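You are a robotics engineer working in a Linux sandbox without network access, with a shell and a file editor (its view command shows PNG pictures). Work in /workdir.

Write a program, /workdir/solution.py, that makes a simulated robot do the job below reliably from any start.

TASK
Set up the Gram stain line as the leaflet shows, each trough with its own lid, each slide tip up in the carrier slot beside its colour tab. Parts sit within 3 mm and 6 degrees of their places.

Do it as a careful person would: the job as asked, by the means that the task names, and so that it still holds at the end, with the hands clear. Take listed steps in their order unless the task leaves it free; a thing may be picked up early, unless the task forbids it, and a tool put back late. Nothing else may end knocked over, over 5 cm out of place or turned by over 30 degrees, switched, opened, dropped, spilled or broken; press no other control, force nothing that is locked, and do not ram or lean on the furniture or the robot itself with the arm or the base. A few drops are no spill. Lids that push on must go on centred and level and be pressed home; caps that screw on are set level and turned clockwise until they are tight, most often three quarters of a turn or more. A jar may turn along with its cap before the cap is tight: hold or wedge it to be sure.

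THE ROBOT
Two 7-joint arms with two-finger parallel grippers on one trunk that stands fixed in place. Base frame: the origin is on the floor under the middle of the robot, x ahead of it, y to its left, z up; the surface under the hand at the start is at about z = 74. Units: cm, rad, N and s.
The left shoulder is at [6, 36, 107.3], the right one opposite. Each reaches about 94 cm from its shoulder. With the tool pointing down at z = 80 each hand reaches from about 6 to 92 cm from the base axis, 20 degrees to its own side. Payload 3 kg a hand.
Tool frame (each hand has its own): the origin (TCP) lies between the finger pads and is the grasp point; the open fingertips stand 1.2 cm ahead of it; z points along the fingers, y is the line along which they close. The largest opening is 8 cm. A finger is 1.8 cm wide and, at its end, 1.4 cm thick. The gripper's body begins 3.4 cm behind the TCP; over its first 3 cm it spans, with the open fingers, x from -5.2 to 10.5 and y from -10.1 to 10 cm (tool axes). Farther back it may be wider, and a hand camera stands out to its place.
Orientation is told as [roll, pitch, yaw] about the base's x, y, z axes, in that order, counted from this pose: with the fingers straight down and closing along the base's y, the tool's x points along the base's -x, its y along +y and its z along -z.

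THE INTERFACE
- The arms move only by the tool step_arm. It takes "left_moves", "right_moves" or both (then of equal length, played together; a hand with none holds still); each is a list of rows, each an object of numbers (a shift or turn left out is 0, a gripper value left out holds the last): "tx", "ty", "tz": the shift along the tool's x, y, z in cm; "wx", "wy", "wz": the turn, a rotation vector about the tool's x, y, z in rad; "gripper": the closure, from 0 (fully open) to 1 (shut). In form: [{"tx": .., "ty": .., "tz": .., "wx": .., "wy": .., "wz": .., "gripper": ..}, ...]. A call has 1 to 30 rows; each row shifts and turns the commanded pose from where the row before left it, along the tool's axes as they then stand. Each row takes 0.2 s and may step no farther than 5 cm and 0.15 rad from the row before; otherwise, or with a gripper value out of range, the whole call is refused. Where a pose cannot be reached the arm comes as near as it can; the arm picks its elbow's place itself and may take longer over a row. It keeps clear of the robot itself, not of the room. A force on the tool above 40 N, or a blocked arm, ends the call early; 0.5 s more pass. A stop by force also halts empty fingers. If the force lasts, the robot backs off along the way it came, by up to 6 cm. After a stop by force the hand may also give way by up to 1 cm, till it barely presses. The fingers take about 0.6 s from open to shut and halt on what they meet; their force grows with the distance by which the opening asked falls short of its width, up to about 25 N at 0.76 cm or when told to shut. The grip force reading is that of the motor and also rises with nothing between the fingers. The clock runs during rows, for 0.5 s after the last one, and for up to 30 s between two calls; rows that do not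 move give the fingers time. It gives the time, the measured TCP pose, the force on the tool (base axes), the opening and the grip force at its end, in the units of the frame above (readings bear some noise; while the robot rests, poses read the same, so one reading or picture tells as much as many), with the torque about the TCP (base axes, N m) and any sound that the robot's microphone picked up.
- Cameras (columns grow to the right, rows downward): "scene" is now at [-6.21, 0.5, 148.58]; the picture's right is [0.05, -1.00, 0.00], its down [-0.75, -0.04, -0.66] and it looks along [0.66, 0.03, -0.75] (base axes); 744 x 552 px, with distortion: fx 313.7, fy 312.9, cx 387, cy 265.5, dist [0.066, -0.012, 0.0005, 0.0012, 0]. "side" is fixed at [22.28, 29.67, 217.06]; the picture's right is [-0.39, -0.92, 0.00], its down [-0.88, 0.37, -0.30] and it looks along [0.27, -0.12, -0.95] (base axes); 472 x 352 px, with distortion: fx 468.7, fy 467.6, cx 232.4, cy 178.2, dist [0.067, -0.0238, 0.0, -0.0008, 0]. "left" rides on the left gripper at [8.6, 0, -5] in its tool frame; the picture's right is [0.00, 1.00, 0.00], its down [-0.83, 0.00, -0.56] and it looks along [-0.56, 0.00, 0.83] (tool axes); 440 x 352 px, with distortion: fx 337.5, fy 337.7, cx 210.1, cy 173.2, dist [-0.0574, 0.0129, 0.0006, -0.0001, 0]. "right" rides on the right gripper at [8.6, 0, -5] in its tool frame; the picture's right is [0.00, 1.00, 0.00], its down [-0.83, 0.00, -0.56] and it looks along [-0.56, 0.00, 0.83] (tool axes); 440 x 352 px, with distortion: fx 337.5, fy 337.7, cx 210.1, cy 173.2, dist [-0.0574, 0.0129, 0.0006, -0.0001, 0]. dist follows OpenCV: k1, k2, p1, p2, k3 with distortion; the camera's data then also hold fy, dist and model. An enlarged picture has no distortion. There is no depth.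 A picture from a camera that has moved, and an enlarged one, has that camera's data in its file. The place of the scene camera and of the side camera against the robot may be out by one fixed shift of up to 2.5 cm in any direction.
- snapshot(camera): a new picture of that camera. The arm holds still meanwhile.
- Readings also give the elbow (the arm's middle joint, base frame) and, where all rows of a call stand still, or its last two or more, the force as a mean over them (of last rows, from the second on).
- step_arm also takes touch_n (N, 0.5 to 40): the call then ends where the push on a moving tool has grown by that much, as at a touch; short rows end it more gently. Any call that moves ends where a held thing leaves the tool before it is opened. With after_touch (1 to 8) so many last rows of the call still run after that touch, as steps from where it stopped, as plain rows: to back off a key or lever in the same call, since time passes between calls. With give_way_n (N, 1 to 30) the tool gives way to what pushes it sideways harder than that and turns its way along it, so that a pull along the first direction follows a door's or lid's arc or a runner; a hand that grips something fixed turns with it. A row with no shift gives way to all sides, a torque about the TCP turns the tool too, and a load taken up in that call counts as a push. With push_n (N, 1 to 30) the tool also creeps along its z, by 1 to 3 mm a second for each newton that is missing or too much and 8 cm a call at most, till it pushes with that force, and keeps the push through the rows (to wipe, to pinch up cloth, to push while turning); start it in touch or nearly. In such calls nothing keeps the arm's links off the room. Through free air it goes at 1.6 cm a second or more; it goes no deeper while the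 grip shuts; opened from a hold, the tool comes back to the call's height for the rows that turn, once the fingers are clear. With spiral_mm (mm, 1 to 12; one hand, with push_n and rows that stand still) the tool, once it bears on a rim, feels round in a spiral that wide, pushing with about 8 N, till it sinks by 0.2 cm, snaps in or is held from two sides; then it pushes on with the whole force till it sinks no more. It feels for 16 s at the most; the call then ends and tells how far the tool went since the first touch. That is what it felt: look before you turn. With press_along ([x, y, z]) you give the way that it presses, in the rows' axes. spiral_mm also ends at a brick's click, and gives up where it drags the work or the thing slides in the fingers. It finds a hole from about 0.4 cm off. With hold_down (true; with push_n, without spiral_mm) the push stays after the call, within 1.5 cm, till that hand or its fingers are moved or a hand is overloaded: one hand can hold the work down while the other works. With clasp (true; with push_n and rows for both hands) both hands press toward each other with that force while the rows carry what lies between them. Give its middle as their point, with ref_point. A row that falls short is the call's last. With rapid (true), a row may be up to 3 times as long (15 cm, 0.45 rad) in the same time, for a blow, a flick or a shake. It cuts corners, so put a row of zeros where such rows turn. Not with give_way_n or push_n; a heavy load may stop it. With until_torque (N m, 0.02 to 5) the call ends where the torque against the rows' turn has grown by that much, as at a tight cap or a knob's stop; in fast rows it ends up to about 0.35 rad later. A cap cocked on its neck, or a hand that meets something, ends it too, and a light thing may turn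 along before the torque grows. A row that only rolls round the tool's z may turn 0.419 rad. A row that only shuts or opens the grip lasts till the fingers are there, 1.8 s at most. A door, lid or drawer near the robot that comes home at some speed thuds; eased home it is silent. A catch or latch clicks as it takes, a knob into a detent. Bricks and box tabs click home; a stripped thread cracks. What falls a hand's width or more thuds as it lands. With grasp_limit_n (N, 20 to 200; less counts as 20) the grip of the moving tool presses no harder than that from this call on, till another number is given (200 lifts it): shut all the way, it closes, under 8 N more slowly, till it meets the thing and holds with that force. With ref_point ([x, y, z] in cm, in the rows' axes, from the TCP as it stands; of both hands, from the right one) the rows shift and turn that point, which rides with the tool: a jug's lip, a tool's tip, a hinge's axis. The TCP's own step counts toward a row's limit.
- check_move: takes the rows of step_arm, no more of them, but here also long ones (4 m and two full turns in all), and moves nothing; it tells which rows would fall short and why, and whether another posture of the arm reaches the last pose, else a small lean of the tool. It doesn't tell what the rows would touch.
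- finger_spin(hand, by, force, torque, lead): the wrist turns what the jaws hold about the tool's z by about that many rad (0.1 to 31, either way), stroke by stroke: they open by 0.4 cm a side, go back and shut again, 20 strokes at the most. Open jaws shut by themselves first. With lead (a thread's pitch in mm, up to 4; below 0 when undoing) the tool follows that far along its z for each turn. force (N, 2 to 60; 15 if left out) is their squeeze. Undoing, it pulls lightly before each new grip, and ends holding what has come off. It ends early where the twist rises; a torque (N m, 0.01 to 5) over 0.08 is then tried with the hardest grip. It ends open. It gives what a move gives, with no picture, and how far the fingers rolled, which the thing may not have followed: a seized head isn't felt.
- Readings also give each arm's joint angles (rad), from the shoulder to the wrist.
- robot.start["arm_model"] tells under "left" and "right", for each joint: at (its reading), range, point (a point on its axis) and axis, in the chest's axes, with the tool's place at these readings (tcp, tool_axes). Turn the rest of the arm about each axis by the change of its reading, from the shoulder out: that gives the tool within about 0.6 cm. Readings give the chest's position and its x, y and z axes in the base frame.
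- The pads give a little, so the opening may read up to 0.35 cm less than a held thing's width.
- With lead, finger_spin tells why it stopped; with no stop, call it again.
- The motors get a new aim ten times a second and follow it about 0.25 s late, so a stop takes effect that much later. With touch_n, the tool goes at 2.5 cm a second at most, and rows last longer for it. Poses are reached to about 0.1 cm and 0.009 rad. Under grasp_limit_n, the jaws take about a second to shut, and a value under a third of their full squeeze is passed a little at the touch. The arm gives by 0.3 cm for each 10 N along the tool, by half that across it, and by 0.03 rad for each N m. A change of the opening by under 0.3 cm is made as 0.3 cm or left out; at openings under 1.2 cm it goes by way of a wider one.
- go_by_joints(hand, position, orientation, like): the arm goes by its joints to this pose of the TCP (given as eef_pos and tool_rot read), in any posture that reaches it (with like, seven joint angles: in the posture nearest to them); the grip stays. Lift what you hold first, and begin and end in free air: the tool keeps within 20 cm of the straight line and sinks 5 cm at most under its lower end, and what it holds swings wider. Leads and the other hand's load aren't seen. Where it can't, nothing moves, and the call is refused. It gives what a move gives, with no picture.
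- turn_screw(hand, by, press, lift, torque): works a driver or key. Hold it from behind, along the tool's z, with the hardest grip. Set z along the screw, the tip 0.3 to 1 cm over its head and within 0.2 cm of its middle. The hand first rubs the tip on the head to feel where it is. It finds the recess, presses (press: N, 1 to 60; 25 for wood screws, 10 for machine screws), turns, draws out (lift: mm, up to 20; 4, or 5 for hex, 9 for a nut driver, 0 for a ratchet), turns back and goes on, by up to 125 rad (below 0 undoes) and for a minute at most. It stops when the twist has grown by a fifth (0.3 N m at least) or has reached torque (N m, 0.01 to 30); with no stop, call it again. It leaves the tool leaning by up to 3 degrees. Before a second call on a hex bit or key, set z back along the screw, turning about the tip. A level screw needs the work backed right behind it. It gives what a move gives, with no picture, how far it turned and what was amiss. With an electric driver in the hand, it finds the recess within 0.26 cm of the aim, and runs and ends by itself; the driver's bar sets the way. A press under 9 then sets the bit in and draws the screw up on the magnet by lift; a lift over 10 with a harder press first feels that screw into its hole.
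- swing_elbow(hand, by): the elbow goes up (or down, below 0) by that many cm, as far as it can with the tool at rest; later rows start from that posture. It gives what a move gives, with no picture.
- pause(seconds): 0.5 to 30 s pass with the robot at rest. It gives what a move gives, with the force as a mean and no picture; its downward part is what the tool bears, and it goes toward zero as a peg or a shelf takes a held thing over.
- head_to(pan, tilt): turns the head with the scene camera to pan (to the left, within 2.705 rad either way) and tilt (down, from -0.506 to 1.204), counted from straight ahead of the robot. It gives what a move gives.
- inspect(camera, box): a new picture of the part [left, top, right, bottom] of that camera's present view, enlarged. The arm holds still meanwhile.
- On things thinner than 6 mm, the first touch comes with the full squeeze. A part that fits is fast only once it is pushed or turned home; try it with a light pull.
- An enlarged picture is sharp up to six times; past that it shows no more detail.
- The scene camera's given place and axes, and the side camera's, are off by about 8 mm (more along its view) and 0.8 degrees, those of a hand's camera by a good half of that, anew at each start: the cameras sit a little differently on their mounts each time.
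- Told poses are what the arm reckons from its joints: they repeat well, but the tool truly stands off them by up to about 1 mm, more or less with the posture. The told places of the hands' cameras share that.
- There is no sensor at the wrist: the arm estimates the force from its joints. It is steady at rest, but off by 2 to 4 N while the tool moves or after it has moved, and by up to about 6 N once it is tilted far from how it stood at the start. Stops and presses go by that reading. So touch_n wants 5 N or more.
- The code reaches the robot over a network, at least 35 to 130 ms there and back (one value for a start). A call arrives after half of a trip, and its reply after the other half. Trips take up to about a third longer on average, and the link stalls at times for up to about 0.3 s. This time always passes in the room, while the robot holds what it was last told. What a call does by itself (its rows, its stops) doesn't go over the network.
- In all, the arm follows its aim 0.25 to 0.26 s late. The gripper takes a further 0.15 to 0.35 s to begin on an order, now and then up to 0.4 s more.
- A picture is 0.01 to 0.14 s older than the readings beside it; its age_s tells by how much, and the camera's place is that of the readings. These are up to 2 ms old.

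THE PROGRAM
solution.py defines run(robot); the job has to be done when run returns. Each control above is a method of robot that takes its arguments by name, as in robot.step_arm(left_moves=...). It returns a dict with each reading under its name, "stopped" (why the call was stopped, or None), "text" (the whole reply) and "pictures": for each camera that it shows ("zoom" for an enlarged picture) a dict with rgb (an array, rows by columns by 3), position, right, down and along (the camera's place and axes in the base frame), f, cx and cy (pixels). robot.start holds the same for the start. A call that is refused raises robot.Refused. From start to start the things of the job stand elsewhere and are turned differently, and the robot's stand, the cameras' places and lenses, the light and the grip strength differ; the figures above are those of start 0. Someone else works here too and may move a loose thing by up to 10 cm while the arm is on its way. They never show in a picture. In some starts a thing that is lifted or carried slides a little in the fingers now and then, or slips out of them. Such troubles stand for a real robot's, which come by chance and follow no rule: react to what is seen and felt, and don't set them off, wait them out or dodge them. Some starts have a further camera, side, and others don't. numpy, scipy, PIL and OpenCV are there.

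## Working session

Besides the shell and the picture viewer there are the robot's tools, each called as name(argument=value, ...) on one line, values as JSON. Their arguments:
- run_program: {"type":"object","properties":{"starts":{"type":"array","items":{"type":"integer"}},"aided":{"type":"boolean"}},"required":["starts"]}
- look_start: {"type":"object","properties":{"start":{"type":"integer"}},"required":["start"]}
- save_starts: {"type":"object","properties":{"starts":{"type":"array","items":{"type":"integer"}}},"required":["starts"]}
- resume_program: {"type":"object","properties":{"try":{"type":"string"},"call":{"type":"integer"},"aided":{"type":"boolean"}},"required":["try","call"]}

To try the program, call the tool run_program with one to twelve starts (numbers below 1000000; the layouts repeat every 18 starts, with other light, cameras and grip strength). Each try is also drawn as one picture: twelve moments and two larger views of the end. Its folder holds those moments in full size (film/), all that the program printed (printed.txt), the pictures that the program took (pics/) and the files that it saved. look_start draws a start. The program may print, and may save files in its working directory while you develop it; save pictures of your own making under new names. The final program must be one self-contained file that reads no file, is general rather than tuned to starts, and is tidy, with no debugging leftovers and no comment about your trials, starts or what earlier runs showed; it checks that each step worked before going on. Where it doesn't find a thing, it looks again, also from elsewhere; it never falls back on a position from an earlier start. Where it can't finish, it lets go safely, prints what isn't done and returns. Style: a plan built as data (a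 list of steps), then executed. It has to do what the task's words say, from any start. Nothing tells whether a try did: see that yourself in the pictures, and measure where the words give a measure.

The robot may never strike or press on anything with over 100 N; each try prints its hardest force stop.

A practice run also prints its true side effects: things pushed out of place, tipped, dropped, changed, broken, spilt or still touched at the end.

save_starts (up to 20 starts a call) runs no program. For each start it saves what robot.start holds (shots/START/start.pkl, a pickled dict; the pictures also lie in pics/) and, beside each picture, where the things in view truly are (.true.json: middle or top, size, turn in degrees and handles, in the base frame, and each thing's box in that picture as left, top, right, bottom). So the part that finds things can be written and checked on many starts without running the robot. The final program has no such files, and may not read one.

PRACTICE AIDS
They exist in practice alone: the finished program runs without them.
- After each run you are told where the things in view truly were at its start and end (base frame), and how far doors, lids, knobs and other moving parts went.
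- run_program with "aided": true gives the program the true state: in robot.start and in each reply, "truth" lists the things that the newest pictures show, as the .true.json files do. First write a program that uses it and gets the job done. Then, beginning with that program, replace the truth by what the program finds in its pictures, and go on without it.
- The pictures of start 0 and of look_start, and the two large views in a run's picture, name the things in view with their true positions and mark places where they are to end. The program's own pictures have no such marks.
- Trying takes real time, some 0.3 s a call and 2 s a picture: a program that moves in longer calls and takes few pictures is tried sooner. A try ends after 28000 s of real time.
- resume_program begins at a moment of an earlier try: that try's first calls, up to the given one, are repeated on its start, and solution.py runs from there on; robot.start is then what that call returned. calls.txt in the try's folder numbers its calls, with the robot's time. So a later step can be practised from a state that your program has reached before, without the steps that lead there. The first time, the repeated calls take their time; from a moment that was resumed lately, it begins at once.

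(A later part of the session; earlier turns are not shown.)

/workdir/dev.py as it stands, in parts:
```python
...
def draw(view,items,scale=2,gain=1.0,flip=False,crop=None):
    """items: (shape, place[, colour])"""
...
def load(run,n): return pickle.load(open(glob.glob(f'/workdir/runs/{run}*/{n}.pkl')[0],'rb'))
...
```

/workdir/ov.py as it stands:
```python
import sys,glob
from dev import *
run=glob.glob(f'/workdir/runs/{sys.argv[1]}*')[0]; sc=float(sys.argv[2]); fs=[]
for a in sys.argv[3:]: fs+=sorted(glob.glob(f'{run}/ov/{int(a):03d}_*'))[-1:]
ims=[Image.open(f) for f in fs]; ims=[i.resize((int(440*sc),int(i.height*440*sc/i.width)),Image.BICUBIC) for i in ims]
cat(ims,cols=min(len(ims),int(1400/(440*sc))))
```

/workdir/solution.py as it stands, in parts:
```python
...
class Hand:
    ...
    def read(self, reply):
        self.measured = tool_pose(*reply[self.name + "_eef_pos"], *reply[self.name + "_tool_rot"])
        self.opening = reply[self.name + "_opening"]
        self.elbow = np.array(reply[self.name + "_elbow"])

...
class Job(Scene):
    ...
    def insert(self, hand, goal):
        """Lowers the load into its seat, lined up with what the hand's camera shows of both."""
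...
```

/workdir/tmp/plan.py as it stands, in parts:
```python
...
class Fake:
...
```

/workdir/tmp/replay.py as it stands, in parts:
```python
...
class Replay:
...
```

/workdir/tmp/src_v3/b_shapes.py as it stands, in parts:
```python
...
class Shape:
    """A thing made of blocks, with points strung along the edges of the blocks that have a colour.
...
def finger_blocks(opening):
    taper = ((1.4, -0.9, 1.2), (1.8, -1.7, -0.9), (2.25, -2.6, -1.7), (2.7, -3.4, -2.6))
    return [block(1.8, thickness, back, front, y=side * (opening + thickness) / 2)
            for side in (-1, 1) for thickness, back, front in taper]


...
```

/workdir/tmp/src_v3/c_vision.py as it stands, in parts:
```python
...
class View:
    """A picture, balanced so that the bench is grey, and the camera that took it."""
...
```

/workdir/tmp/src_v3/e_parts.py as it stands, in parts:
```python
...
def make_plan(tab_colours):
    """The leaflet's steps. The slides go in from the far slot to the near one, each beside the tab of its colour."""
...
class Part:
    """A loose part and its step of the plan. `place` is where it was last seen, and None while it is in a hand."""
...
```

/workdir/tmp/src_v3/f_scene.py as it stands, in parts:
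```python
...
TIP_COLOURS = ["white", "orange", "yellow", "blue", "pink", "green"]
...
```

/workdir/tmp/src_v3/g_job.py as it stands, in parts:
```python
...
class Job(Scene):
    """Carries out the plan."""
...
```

```bash
cd /workdir && for f in runs/009*/log.txt runs/01[012]*/log.txt; do awk -v f=$(dirname $f | sed 's/runs.//') '/ pick /{p=$0} /left the tool/{s=$0; w=1} w&&/ release /{sub(/.*pick (left |right )?/,"",p); sub(/\(True.*TRUE/,"",p); sub(/tilt.*/,"",p); sub(/.*TRUE/,"",$0); split(s,a,"[][]"); print f, p, "| stop", a[2], "| end", $0; w=0}' $f; done | cut -c1-200; python ov.py 012_start22 1 280 282 284
```

```text
009_start1 black carrier  [51.2, -15.9, 75.7] yaw 17.0  | stop 52.54, -20.34, 87.74 | end  [53.6, -23.3, 75.7] yaw 22.0 tilt 0 z [74.0, 77.4]') (0.0s)
009_start2 red trough  [48.6, 39.8, 77.0] yaw 132.0  | stop 55.69, 17.92, 87.83 | end  [55.1, 29.5, 76.4] yaw 118.0 tilt 90 z [74.0, 78.8]') (0.0s)
010_start10 brown trough  [50.5, 22.9, 77.0] yaw -89.0  | stop 53.0, 17.64, 87.19 | end  [52.2, 28.0, 76.4] yaw -123.0 tilt 90 z [74.0, 78.8]') (0.0s)
010_start10 purple lid  [68.0, 34.6, 75.3] yaw 155.0  | stop 66.29, 29.66, 84.42 | end  [67.4, 33.1, 75.3] yaw 166.0 tilt 0 z [74.0, 76.6]') (0.0s)
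010_start14 white trough  [66.6, -17.2, 77.0] yaw -80.0  | stop 65.59, -12.66, 86.44 | end  [67.6, -11.3, 77.5] yaw -5.0 tilt 90 z [74.0, 81.0]') (0.0s)
010_start14 purple lid  [72.6, 51.6, 75.3] yaw 76.0  | stop 72.68, 51.49, 85.22 | end  [72.6, 51.5, 75.3] yaw 75.0 tilt 0 z [74.0, 76.6]') (0.0s)
010_start3 white lid  [61.6, 18.9, 75.3] yaw -83.0  | stop 61.59, 19.15, 86.02 | end  [62.1, 19.1, 75.3] yaw -96.0 tilt 0 z [74.0, 76.6]') (0.0s)
010_start7 red lid  [38.3, -25.9, 75.3] yaw 156.0  | stop 38.39, -25.87, 84.91 | end  [38.5, -26.0, 75.3] yaw 152.0 tilt 0 z [74.0, 76.6]') (0.0s)
010_start7 black carrier  [36.3, -12.7, 75.7] yaw 71.0  | stop 45.29, -10.15, 81.54 | end  [41.6, -11.1, 77.4] yaw 71.0 tilt 19 z [74.0, 80.7]') (0.0s)
010_start9 teal drip pan  [45.6, 22.5, 75.1] yaw -121.0  | stop 41.19, 25.22, 85.37 | end  [44.3, 23.3, 75.1] yaw -121.0 tilt 0 z [74.0, 76.2]') (0.0s)
011_start16 white lid  [60.5, 21.8, 75.3] yaw 90.0  | stop 60.35, 21.83, 91.21 | end  [60.2, 21.5, 75.3] yaw 95.0 tilt 0 z [74.0, 76.6]') (0.0s)
012_start19 purple trough  [61.9, -39.5, 77.0] yaw 87.0  | stop 60.4, -36.98, 86.39 | end  [61.6, -39.5, 77.0] yaw 87.0 tilt 0 z [74.0, 80.0]') (0.0s)
012_start19 black carrier  [48.7, -9.4, 75.7] yaw 15.0  | stop 48.83, -6.22, 86.75 | end  [32.2, 9.4, 1.8] yaw -83.0 tilt 90 z [0.0, 3.6]') (0.0s)
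012_start22 white lid  [69.5, 18.4, 75.3] yaw -86.0  | stop 69.55, 18.47, 85.57 | end  [69.0, 18.2, 75.3] yaw -86.0 tilt 0 z [74.0, 76.6]') (0.0s)
012_start23 purple lid  [81.9, 40.0, 75.3] yaw -57.0  | stop 71.37, 22.58, 84.96 | end  [74.0, 27.3, 75.3] yaw -86.0 tilt 0 z [74.0, 76.6]') (0.0s)
012_start27 brown trough  [47.6, 34.8, 77.0] yaw -91.0  | stop 49.64, 34.29, 87.32 | end  [52.4, 33.8, 77.0] yaw -81.0 tilt 0 z [74.0, 80.0]') (0.0s)
012_start30 red trough  [52.3, 36.6, 77.0] yaw 158.0  | stop 52.3, 36.59, 87.33 | end  [52.7, 36.6, 77.0] yaw 160.0 tilt 0 z [74.0, 80.0]') (0.0s)
```

View /workdir/tmp/m0.png

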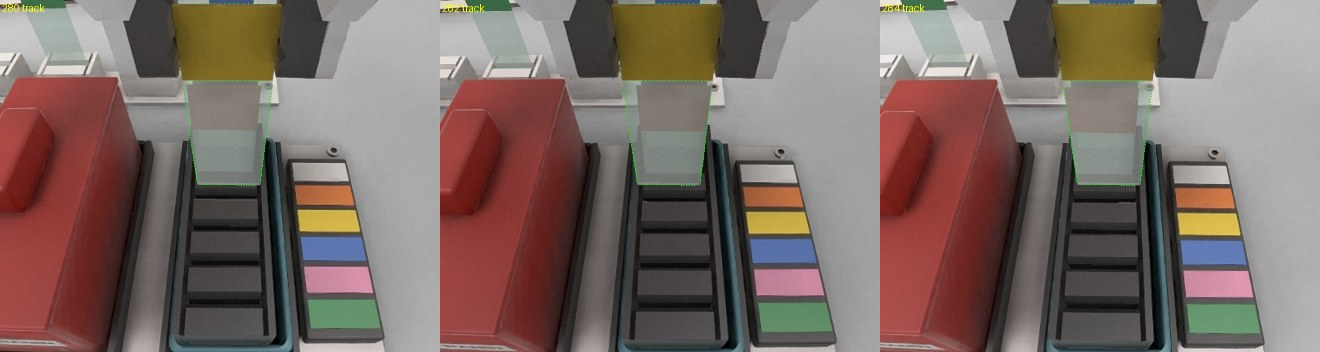

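```bash
cd /workdir && cat > tmp/dumpdrift.py <<'E'
import sys,os,pickle,tempfile
sys.path.insert(0,'/workdir')
from tmp.replay import *
from multiprocessing import Pool
def one(run):
    os.chdir(tempfile.mkdtemp()); ns={}; src=open('/workdir/runs/%s/solution.py'%run).read()
    exec(compile(src,'s','exec'),ns); ns['_draw']=lambda *a:None
    out=[]; J=ns['Job']; d0=J.drift
    def drift(self,view,part):
        r=d0(self,view,part); h=self.busy
        out.append(dict(n=ns['_S']['n'],views=[ns['_dumpview'](self,view)],key=(part.step.kind,part.step.colour),rack=self.rack,parts={k:(p.place,p.seated) for k,p in self.parts.items()},load=None if h.load is None else h.aim@h.held,truth={k:ns['_truth'](p) for k,p in self.parts.items()},result=r))
        return r
    J.drift=drift
    class P(ns['_Proxy']): pass
    ns['_pk']=type('x',(),dict(dump=staticmethod(lambda *a:None)))
    ns['run'](Replay(run))
    pickle.dump(out,open('/workdir/tmp/drift_%s.pkl'%run,'wb')); print(run,len(out),flush=True)
if __name__=='__main__':
    with Pool(2) as P: P.map(one,sys.argv[1:],1)
E
(./py tmp/dumpdrift.py 012_start22 012_start20 012_start21 012_start23 012_start25 012_start27 012_start28 012_start29 012_start30 012_start42 012_start44 > tmp/dd.txt 2>&1 &) ; for s in 20 21 22 23 25 27 28 29 30 42 44; do awk -v s=$s 'BEGIN{printf "%s: ",s} / pick /{n=0;m=0;sp=0;on=1} on&&/check_hold/{n++} on&&/touch_n/{m++} on&&/spiral/{sp++} on&&/ release /{printf "%s%d/%d%s ", substr($5,1,1), n, m, sp?"S":""; on=0} END{print ""}' runs/012_start$s/log.txt; done
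```

```text
20: t2/2 t2/2 t2/2 t2/2 l2/2 l2/2 l2/2 l2/2 d2/2 c2/2 s2/2 s2/2 s2/2 s3/3 s2/2 s2/2 
21: t2/2 t2/2 t3/2 t2/2 l2/2 l2/2 l2/2 l3/2 d2/2 c2/2 s2/2 s2/2 s2/2 s2/2 s2/2 s2/2 
22: t2/2 t2/2 t2/2 t2/2 l2/2 l2/2 l0/0 l2/2 l2/2 d2/2 c2/2 s3/3 s2/2 s10/3 s10/3 s2/2 s2/2 s2/2 s2/2 
23: t2/2 t2/2 t2/2 t2/2 l0/0 l2/2 l2/2 l2/2 l2/2 d2/2 c2/2 s2/2 s2/2 s3/3 s2/2 s2/2 s2/2 
25: t2/2 t2/2 t3/2S t2/2 l2/2 l2/2 l2/2 l2/2 d2/2 c2/2 s2/2 s2/2 s2/2 s2/2 s2/2 s2/2 
27: t2/2 t0/0 t2/2 t2/2 t2/2 l2/2 l2/2 l2/2 l2/2 d2/2 c2/2 s2/2 s2/2 s2/2 s2/2 s2/2 s2/2 
28: t2/2 t2/2 t2/2 t2/2 l2/2 l2/2 l2/2 l2/2 d2/2 c2/2 s2/2 s2/2 s2/2 s2/2 s2/2 s2/2 
29: t2/2 t2/2 t2/2 t2/2 l2/2 l2/2 l2/2 l2/2 d2/2 c3/2S s3/3 s2/2 s2/2 s3/3 s2/2 s2/2 
30: t2/2 t2/2 t2/2 t0/0 t2/2 l2/2 l2/2 l2/2 l2/2 d2/2 c2/2 s5/3 s8/2 s2/2 s2/2 s2/2 s2/2 
42: t3/2S t2/2 t2/2 t2/2 l2/2 l3/2 l2/2 l2/2 d2/2 c2/2 s3/2 s2/2 s2/2 s2/2 s2/2 s2/2 
44: t2/2 t2/2 t2/2 t2/2 l2/2 l2/2 l2/2 l2/2 d3/2S c2/2 s2/2 s2/2 s2/2 s2/2 s2/2 s2/2 
```

```bash
cd /workdir && sleep 420; cat tmp/dd.txt | grep -v "^clock\|^The stain\|: it\|: the"
```

```text
012_start20 33
012_start22 49
012_start21 34
012_start23 33
012_start25 32
012_start27 32
012_start28 32
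012_start29 34
012_start30 41
```

```bash
cd /workdir && cat > tmp/db.py <<'E'
from tmp.idb import *
def cases(kinds):
    for f in sorted(glob.glob('/workdir/tmp/drift_*.pkl')):
        j=Job(Fake()); j.parts={(s.kind,s.colour):Part(s) for s in make_plan(TIP_COLOURS)}
        for d in pickle.load(open(f,'rb')):
            if d['key'][0] not in kinds: continue
            j.rack=d['rack']
            for k,(pl,se) in d['parts'].items(): j.parts[k].place,j.parts[k].seated=pl,se
            dv=d['views'][0]; v=View.__new__(View); v.__dict__.update(dv); v.rgb=dv['rgb'].astype(np.float32); v.blurred={}
            v.things=[(globals()[t] if isinstance(t,str) else j.parts[t].shape if isinstance(t,tuple) else Shape(finger_blocks(t)),pl) for t,pl in dv['things']]
            yield f[f.rindex('start')+5:-4],j,j.parts[d['key']],v,d
if __name__=='__main__':
    ims=[]
    for r,j,p,v,d in cases(['slide']):
        if '%s:%d'%(r,d['n']) in sys.argv[1:]:
            c=j.parts['carrier','black']; D=j.drift(v,p); ims.append(draw(v,[(c.shape,D@c.place)],3,1.9,flip=True,crop=(130,0,300,230)))
    cat(ims,cols=min(4,len(ims)))
E
./py tmp/db.py 22:280 22:282 22:254 22:261 30:300 30:302 | tail -3;  grep -n "#" runs/012_start30/log.txt | awk '/touch_n/' | sed -n '46,52p' | cut -c1-60
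```

```text
429:620.8   #348 l 17 {'touch_n': 7.0} [72.65, 7.93, 81.99] 
436:630.8   #353 l 12 {'touch_n': 7.0} [57.95, -20.0, 86.1] 
440:635.7   #355 l 19 {'touch_n': 7.0} [58.2, -20.1, 82.48] 
451:654.1   #364 r 18 {'touch_n': 7.0} [72.7, -8.82, 81.95] 
458:663.1   #369 r 12 {'touch_n': 7.0} [56.7, -19.98, 86.23]
462:668.1   #371 r 19 {'touch_n': 7.0} [56.65, -19.95, 82.46
```

View /workdir/tmp/m0.png

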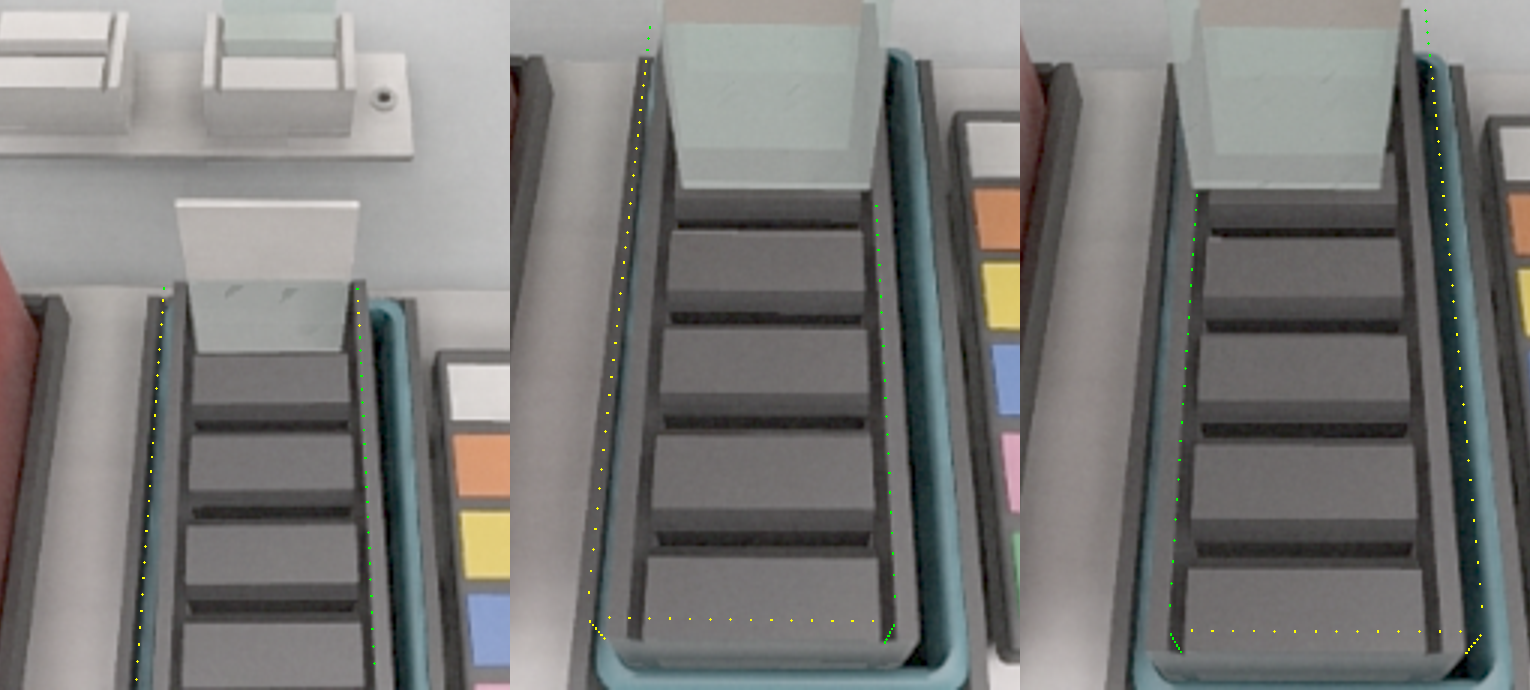

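```bash
cd /workdir && ls && wc -l src/*.py && cat src/a_head.py src/b_*.py
```

```text
__pycache__
build.sh
dev.py
devtail.py
lib0.py
meas.py
mont.py
ov.py
pics
pm.py
py
runs
shots
solution.py
src
start0
tmp
   88 src/a_head.py
  130 src/b_shapes.py
  363 src/c_vision.py
  207 src/d_hand.py
  116 src/e_parts.py
  271 src/f_scene.py
  375 src/g_job.py
 1550 total
"""Sets up the Gram stain line: troughs, lids, drip pan, carrier and slides, in the leaflet's order.

Lengths are in cm, angles in rad, and poses are 4 x 4 matrices. Every part is found by fitting the
outline of its shape to a picture. The rack serves as the target that calibrates the cameras.
"""
import heapq
import itertools
from collections import Counter, namedtuple
from contextlib import suppress
from functools import lru_cache

import cv2
import numpy as np
from scipy.optimize import linear_sum_assignment
from scipy.spatial.transform import Rotation


# ---------------------------------------------------------------- poses

def pose(shift=(0, 0, 0), turn=(0, 0, 0)):
    """The pose with this position and this rotation vector."""
    result = np.eye(4)
    result[:3, :3] = cv2.Rodrigues(np.array(turn, float))[0]
    result[:3, 3] = shift
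    return result


def flat(x, y, z, yaw=0.0):
    return pose((x, y, z), (0, 0, yaw))


def nudge(six):
    return pose(six[:3], six[3:6])


def inv(frame):
    result = np.eye(4)
    result[:3, :3] = frame[:3, :3].T
    result[:3, 3] = -frame[:3, :3].T @ frame[:3, 3]
    return result


def apply(frame, points):
    return np.asarray(points, float) @ frame[:3, :3].T + frame[:3, 3]


def turn_of(frame):
    return Rotation.from_matrix(frame[:3, :3]).as_rotvec()


def yaw_of(frame):
    return float(np.arctan2(frame[1, 0], frame[0, 0]))


def tilt_of(frame):
    return float(np.arctan2(np.hypot(*frame[:2, 2]), frame[2, 2]))


def wrap(angle, period=2 * np.pi):
    return (angle + period / 2) % period - period / 2


def raised(frame, height):
    return pose((0, 0, height)) @ frame


def at_height(frame, height):
    return raised(frame, height - frame[2, 3])


def apart(first, second):
    """The level distance between two poses."""
    return float(np.linalg.norm(first[:2, 3] - second[:2, 3]))


def unit(vectors):
    return vectors / (np.linalg.norm(vectors, axis=-1, keepdims=True) + 1e-12)


def ramp(values, zero, one):
    return np.clip((values - zero) / (one - zero), 0, 1)


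def span(half, step):
    count = int(round(half / step))
    return np.arange(-count, count + 1) * step


# ---------------------------------------------------------------- shapes

Block = namedtuple("Block", "low high colour upright_radius level_radius", defaults=(None, 0.0, 0.0))


def block(length, width, bottom, top, colour=None, x=0.0, y=0.0, radii=(0.0, 0.0)):
    return Block(np.array([x - length / 2, y - width / 2, bottom]),
                 np.array([x + length / 2, y + width / 2, top]), colour, *radii)


class Shape:
    """A thing made of blocks, with points strung along the edges of the blocks that have a colour.

    A part also shows its creases in a picture, and the rim of its mouth, which is a hollow block.
    """

    def __init__(self, blocks, spacing=0.25, creased=False, mouth=None):
        self.blocks, self.creased = blocks, creased
        self.lows = np.array([b.low for b in blocks])
        self.highs = np.array([b.high for b in blocks])
        self.colours = np.array([b.colour or "" for b in blocks])
        self.colour = blocks[-1].colour
        self.size = self.highs.max(0) - self.lows.min(0)
        self.middle = pose((self.highs.max(0) + self.lows.min(0)) / 2)
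        self.corners = np.array([list(itertools.product(*zip(b.low, b.high))) for b in blocks])
        rows = []
        for b in blocks + ([mouth] if mouth else []):
            for axis, ends in itertools.product(range(3), itertools.product((-1, 1), repeat=2)):
                trim = max(b.upright_radius, 0.15)
                length = b.high[axis] - b.low[axis] - 2 * trim
                if b.colour is None or length < 0.3:
                    continue
                normals = np.delete(np.eye(3), axis, 0) * np.array(ends)[:, None]
                middle = (b.low + b.high) / 2 + normals.sum(0) * (b.high - b.low) / 2
                radius = b.upright_radius if axis == 2 else b.level_radius
                if b is mouth and normals[1, 2] < 1:
                    continue
                if b is mouth:
                    normals[0] = normals[1]
                count, along, edge = int(np.ceil(length / spacing)), np.eye(3)[axis], len(rows)
                for offset in ((np.arange(count) + 0.5) / count - 0.5) * length:
                    rows.append((middle + offset * along, along, *normals, radius, b.colour, edge))
        if rows:
            self.points, self.alongs, self.firsts, self.seconds, self.radii, self.tints, self.edges = map(
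                np.array, zip(*rows))

    def cast(self, eye, targets, grow=0.0):
        """For the rays from the eye through the targets: how far on (1 = the target) they first hit, and what."""
        rays = (targets - eye)[:, None, :] + 1e-9
        near, far = (self.lows - grow - eye) / rays, (self.highs + grow - eye) / rays
        enter, leave = np.minimum(near, far).max(2), np.maximum(near, far).min(2)
        enter = np.where((enter < leave) & (enter > 0), enter, np.inf)
        return enter.min(1), enter.argmin(1)

    def distance(self, points):
        """The least distance between the blocks and points given in the shape's frame."""
        beyond = np.maximum(self.lows - points[:, None], points[:, None] - self.highs).clip(0)
        return float(np.sqrt((beyond ** 2).sum(2).min()))


def gap(shape, place, other, other_place, enough=3.0):
    """The distance between two shapes, up to `enough`. The edges of the second one must bear points."""
    relative = inv(place) @ other_place
    corners = apply(relative, other.corners).reshape(-1, 3)
    if max((corners.min(0) - shape.highs.max(0)).max(), (shape.lows.min(0) - corners.max(0)).max()) > enough:
        return enough
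    return min(enough, shape.distance(np.vstack([corners, apply(relative, other.points)])),
               other.distance(apply(inv(relative), shape.corners).reshape(-1, 3)))


# The frame of a thing lies in the middle of its underside; that of the rack on the floor of its middle bay.
BENCH_HEIGHT = 74.0
PLATE = 0.5
RIM = 1.12
BAYS = [7.6 * (2 - index) for index in range(5)]
TAB_ROW = -20.1
SLOTS = [1.5 * (2.5 - index) for index in range(6)]
HOLDERS = [5.6 * (2.5 - index) for index in range(6)]
SLIDE_FOOT = 0.8


def rack_shape():
    blocks = [block(9.52, 3.34, 0, 1.0, "black", y=TAB_ROW)]
    for y, side in itertools.product(BAYS, (-1, 1)):
        for bottom, top, wall in ((0, RIM - 0.3, 0.44), (RIM - 0.3, RIM, 0.32)):
            blocks.append(block(11.75, wall, bottom, top, "black", y=y + side * (5.76 - wall) / 2))
            blocks.append(block(wall, 5.76, bottom, top, "black", x=side * (11.75 - wall) / 2, y=y))
    return Shape(blocks, 0.6)


def trough_shape(colour):
    labels = [block(0.02, 3.86, 3.33, 4.53, "label", x=x) for x in (-5.42, 5.42) if colour != "white"]
    return Shape(labels + [block(10.8, 4.8, 0, 6.0, colour, radii=(0.42, 0.1))], creased=True,
                 mouth=block(10.2, 4.2, 0.3, 5.97, colour))


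def pan_shape(colour):
    return Shape([block(10.8, 4.8, 0, 2.2, colour, radii=(0.32, 0.1))], creased=True,
                 mouth=block(10.2, 4.2, 0.3, 2.17, colour))


def carrier_shape(colour):
    return Shape([block(9.9, 3.6, 0, 3.4, colour)], creased=True)


def lid_shape(colour):
    return Shape([block(10.1, 4.1, 0, 0.7, colour), block(10.8, 4.8, 0.7, 1.0, colour, radii=(0.1, 0.07)),
                  block(3.6, 1.4, 1.0, 2.6, colour, radii=(0.1, 0.07))], creased=True)


def slide_shape(colour):
    return Shape([block(0.1, 2.6, 0, 5.4, "glass"), block(0.1, 2.6, 5.4, 7.6, colour)], 0.12)


def finger_blocks(opening):
    taper = ((1.4, -0.9, 1.2), (1.8, -1.7, -0.9), (2.25, -2.6, -1.7), (2.7, -3.4, -2.6))
    return [block(1.8, thickness, back, front, y=side * (opening + thickness) / 2)
            for side in (-1, 1) for thickness, back, front in taper]


RACK = rack_shape()
RACK_PLATE = Shape([block(14.2, 40.7, -PLATE, -0.1, "white", x=-0.7, y=-1.35)], 1.0)
STAND = Shape([block(3.25, 34.7, 0, 0.3, "white")] + [block(2.25, 3.6, 0.3, 2.4, "white", y=y) for y in HOLDERS], 0.4)
LEAFLET = Shape([block(0.3, 42, 0, 30, "paper")], 1.0)
LEAFLET_LEAN = pose(turn=(0, 0.52, 0))
# The gripper without its fingers, in the tool's frame: body, cable block, camera and wrist.
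PALM = Shape([block(4.1, 20.4, -11, -3.4), block(3.2, 3.6, -8.3, -4.4, x=-3.6),
              block(9.1, 2.8, -8.2, -4.7, x=6.55), block(10, 10, -22, -11)])
```

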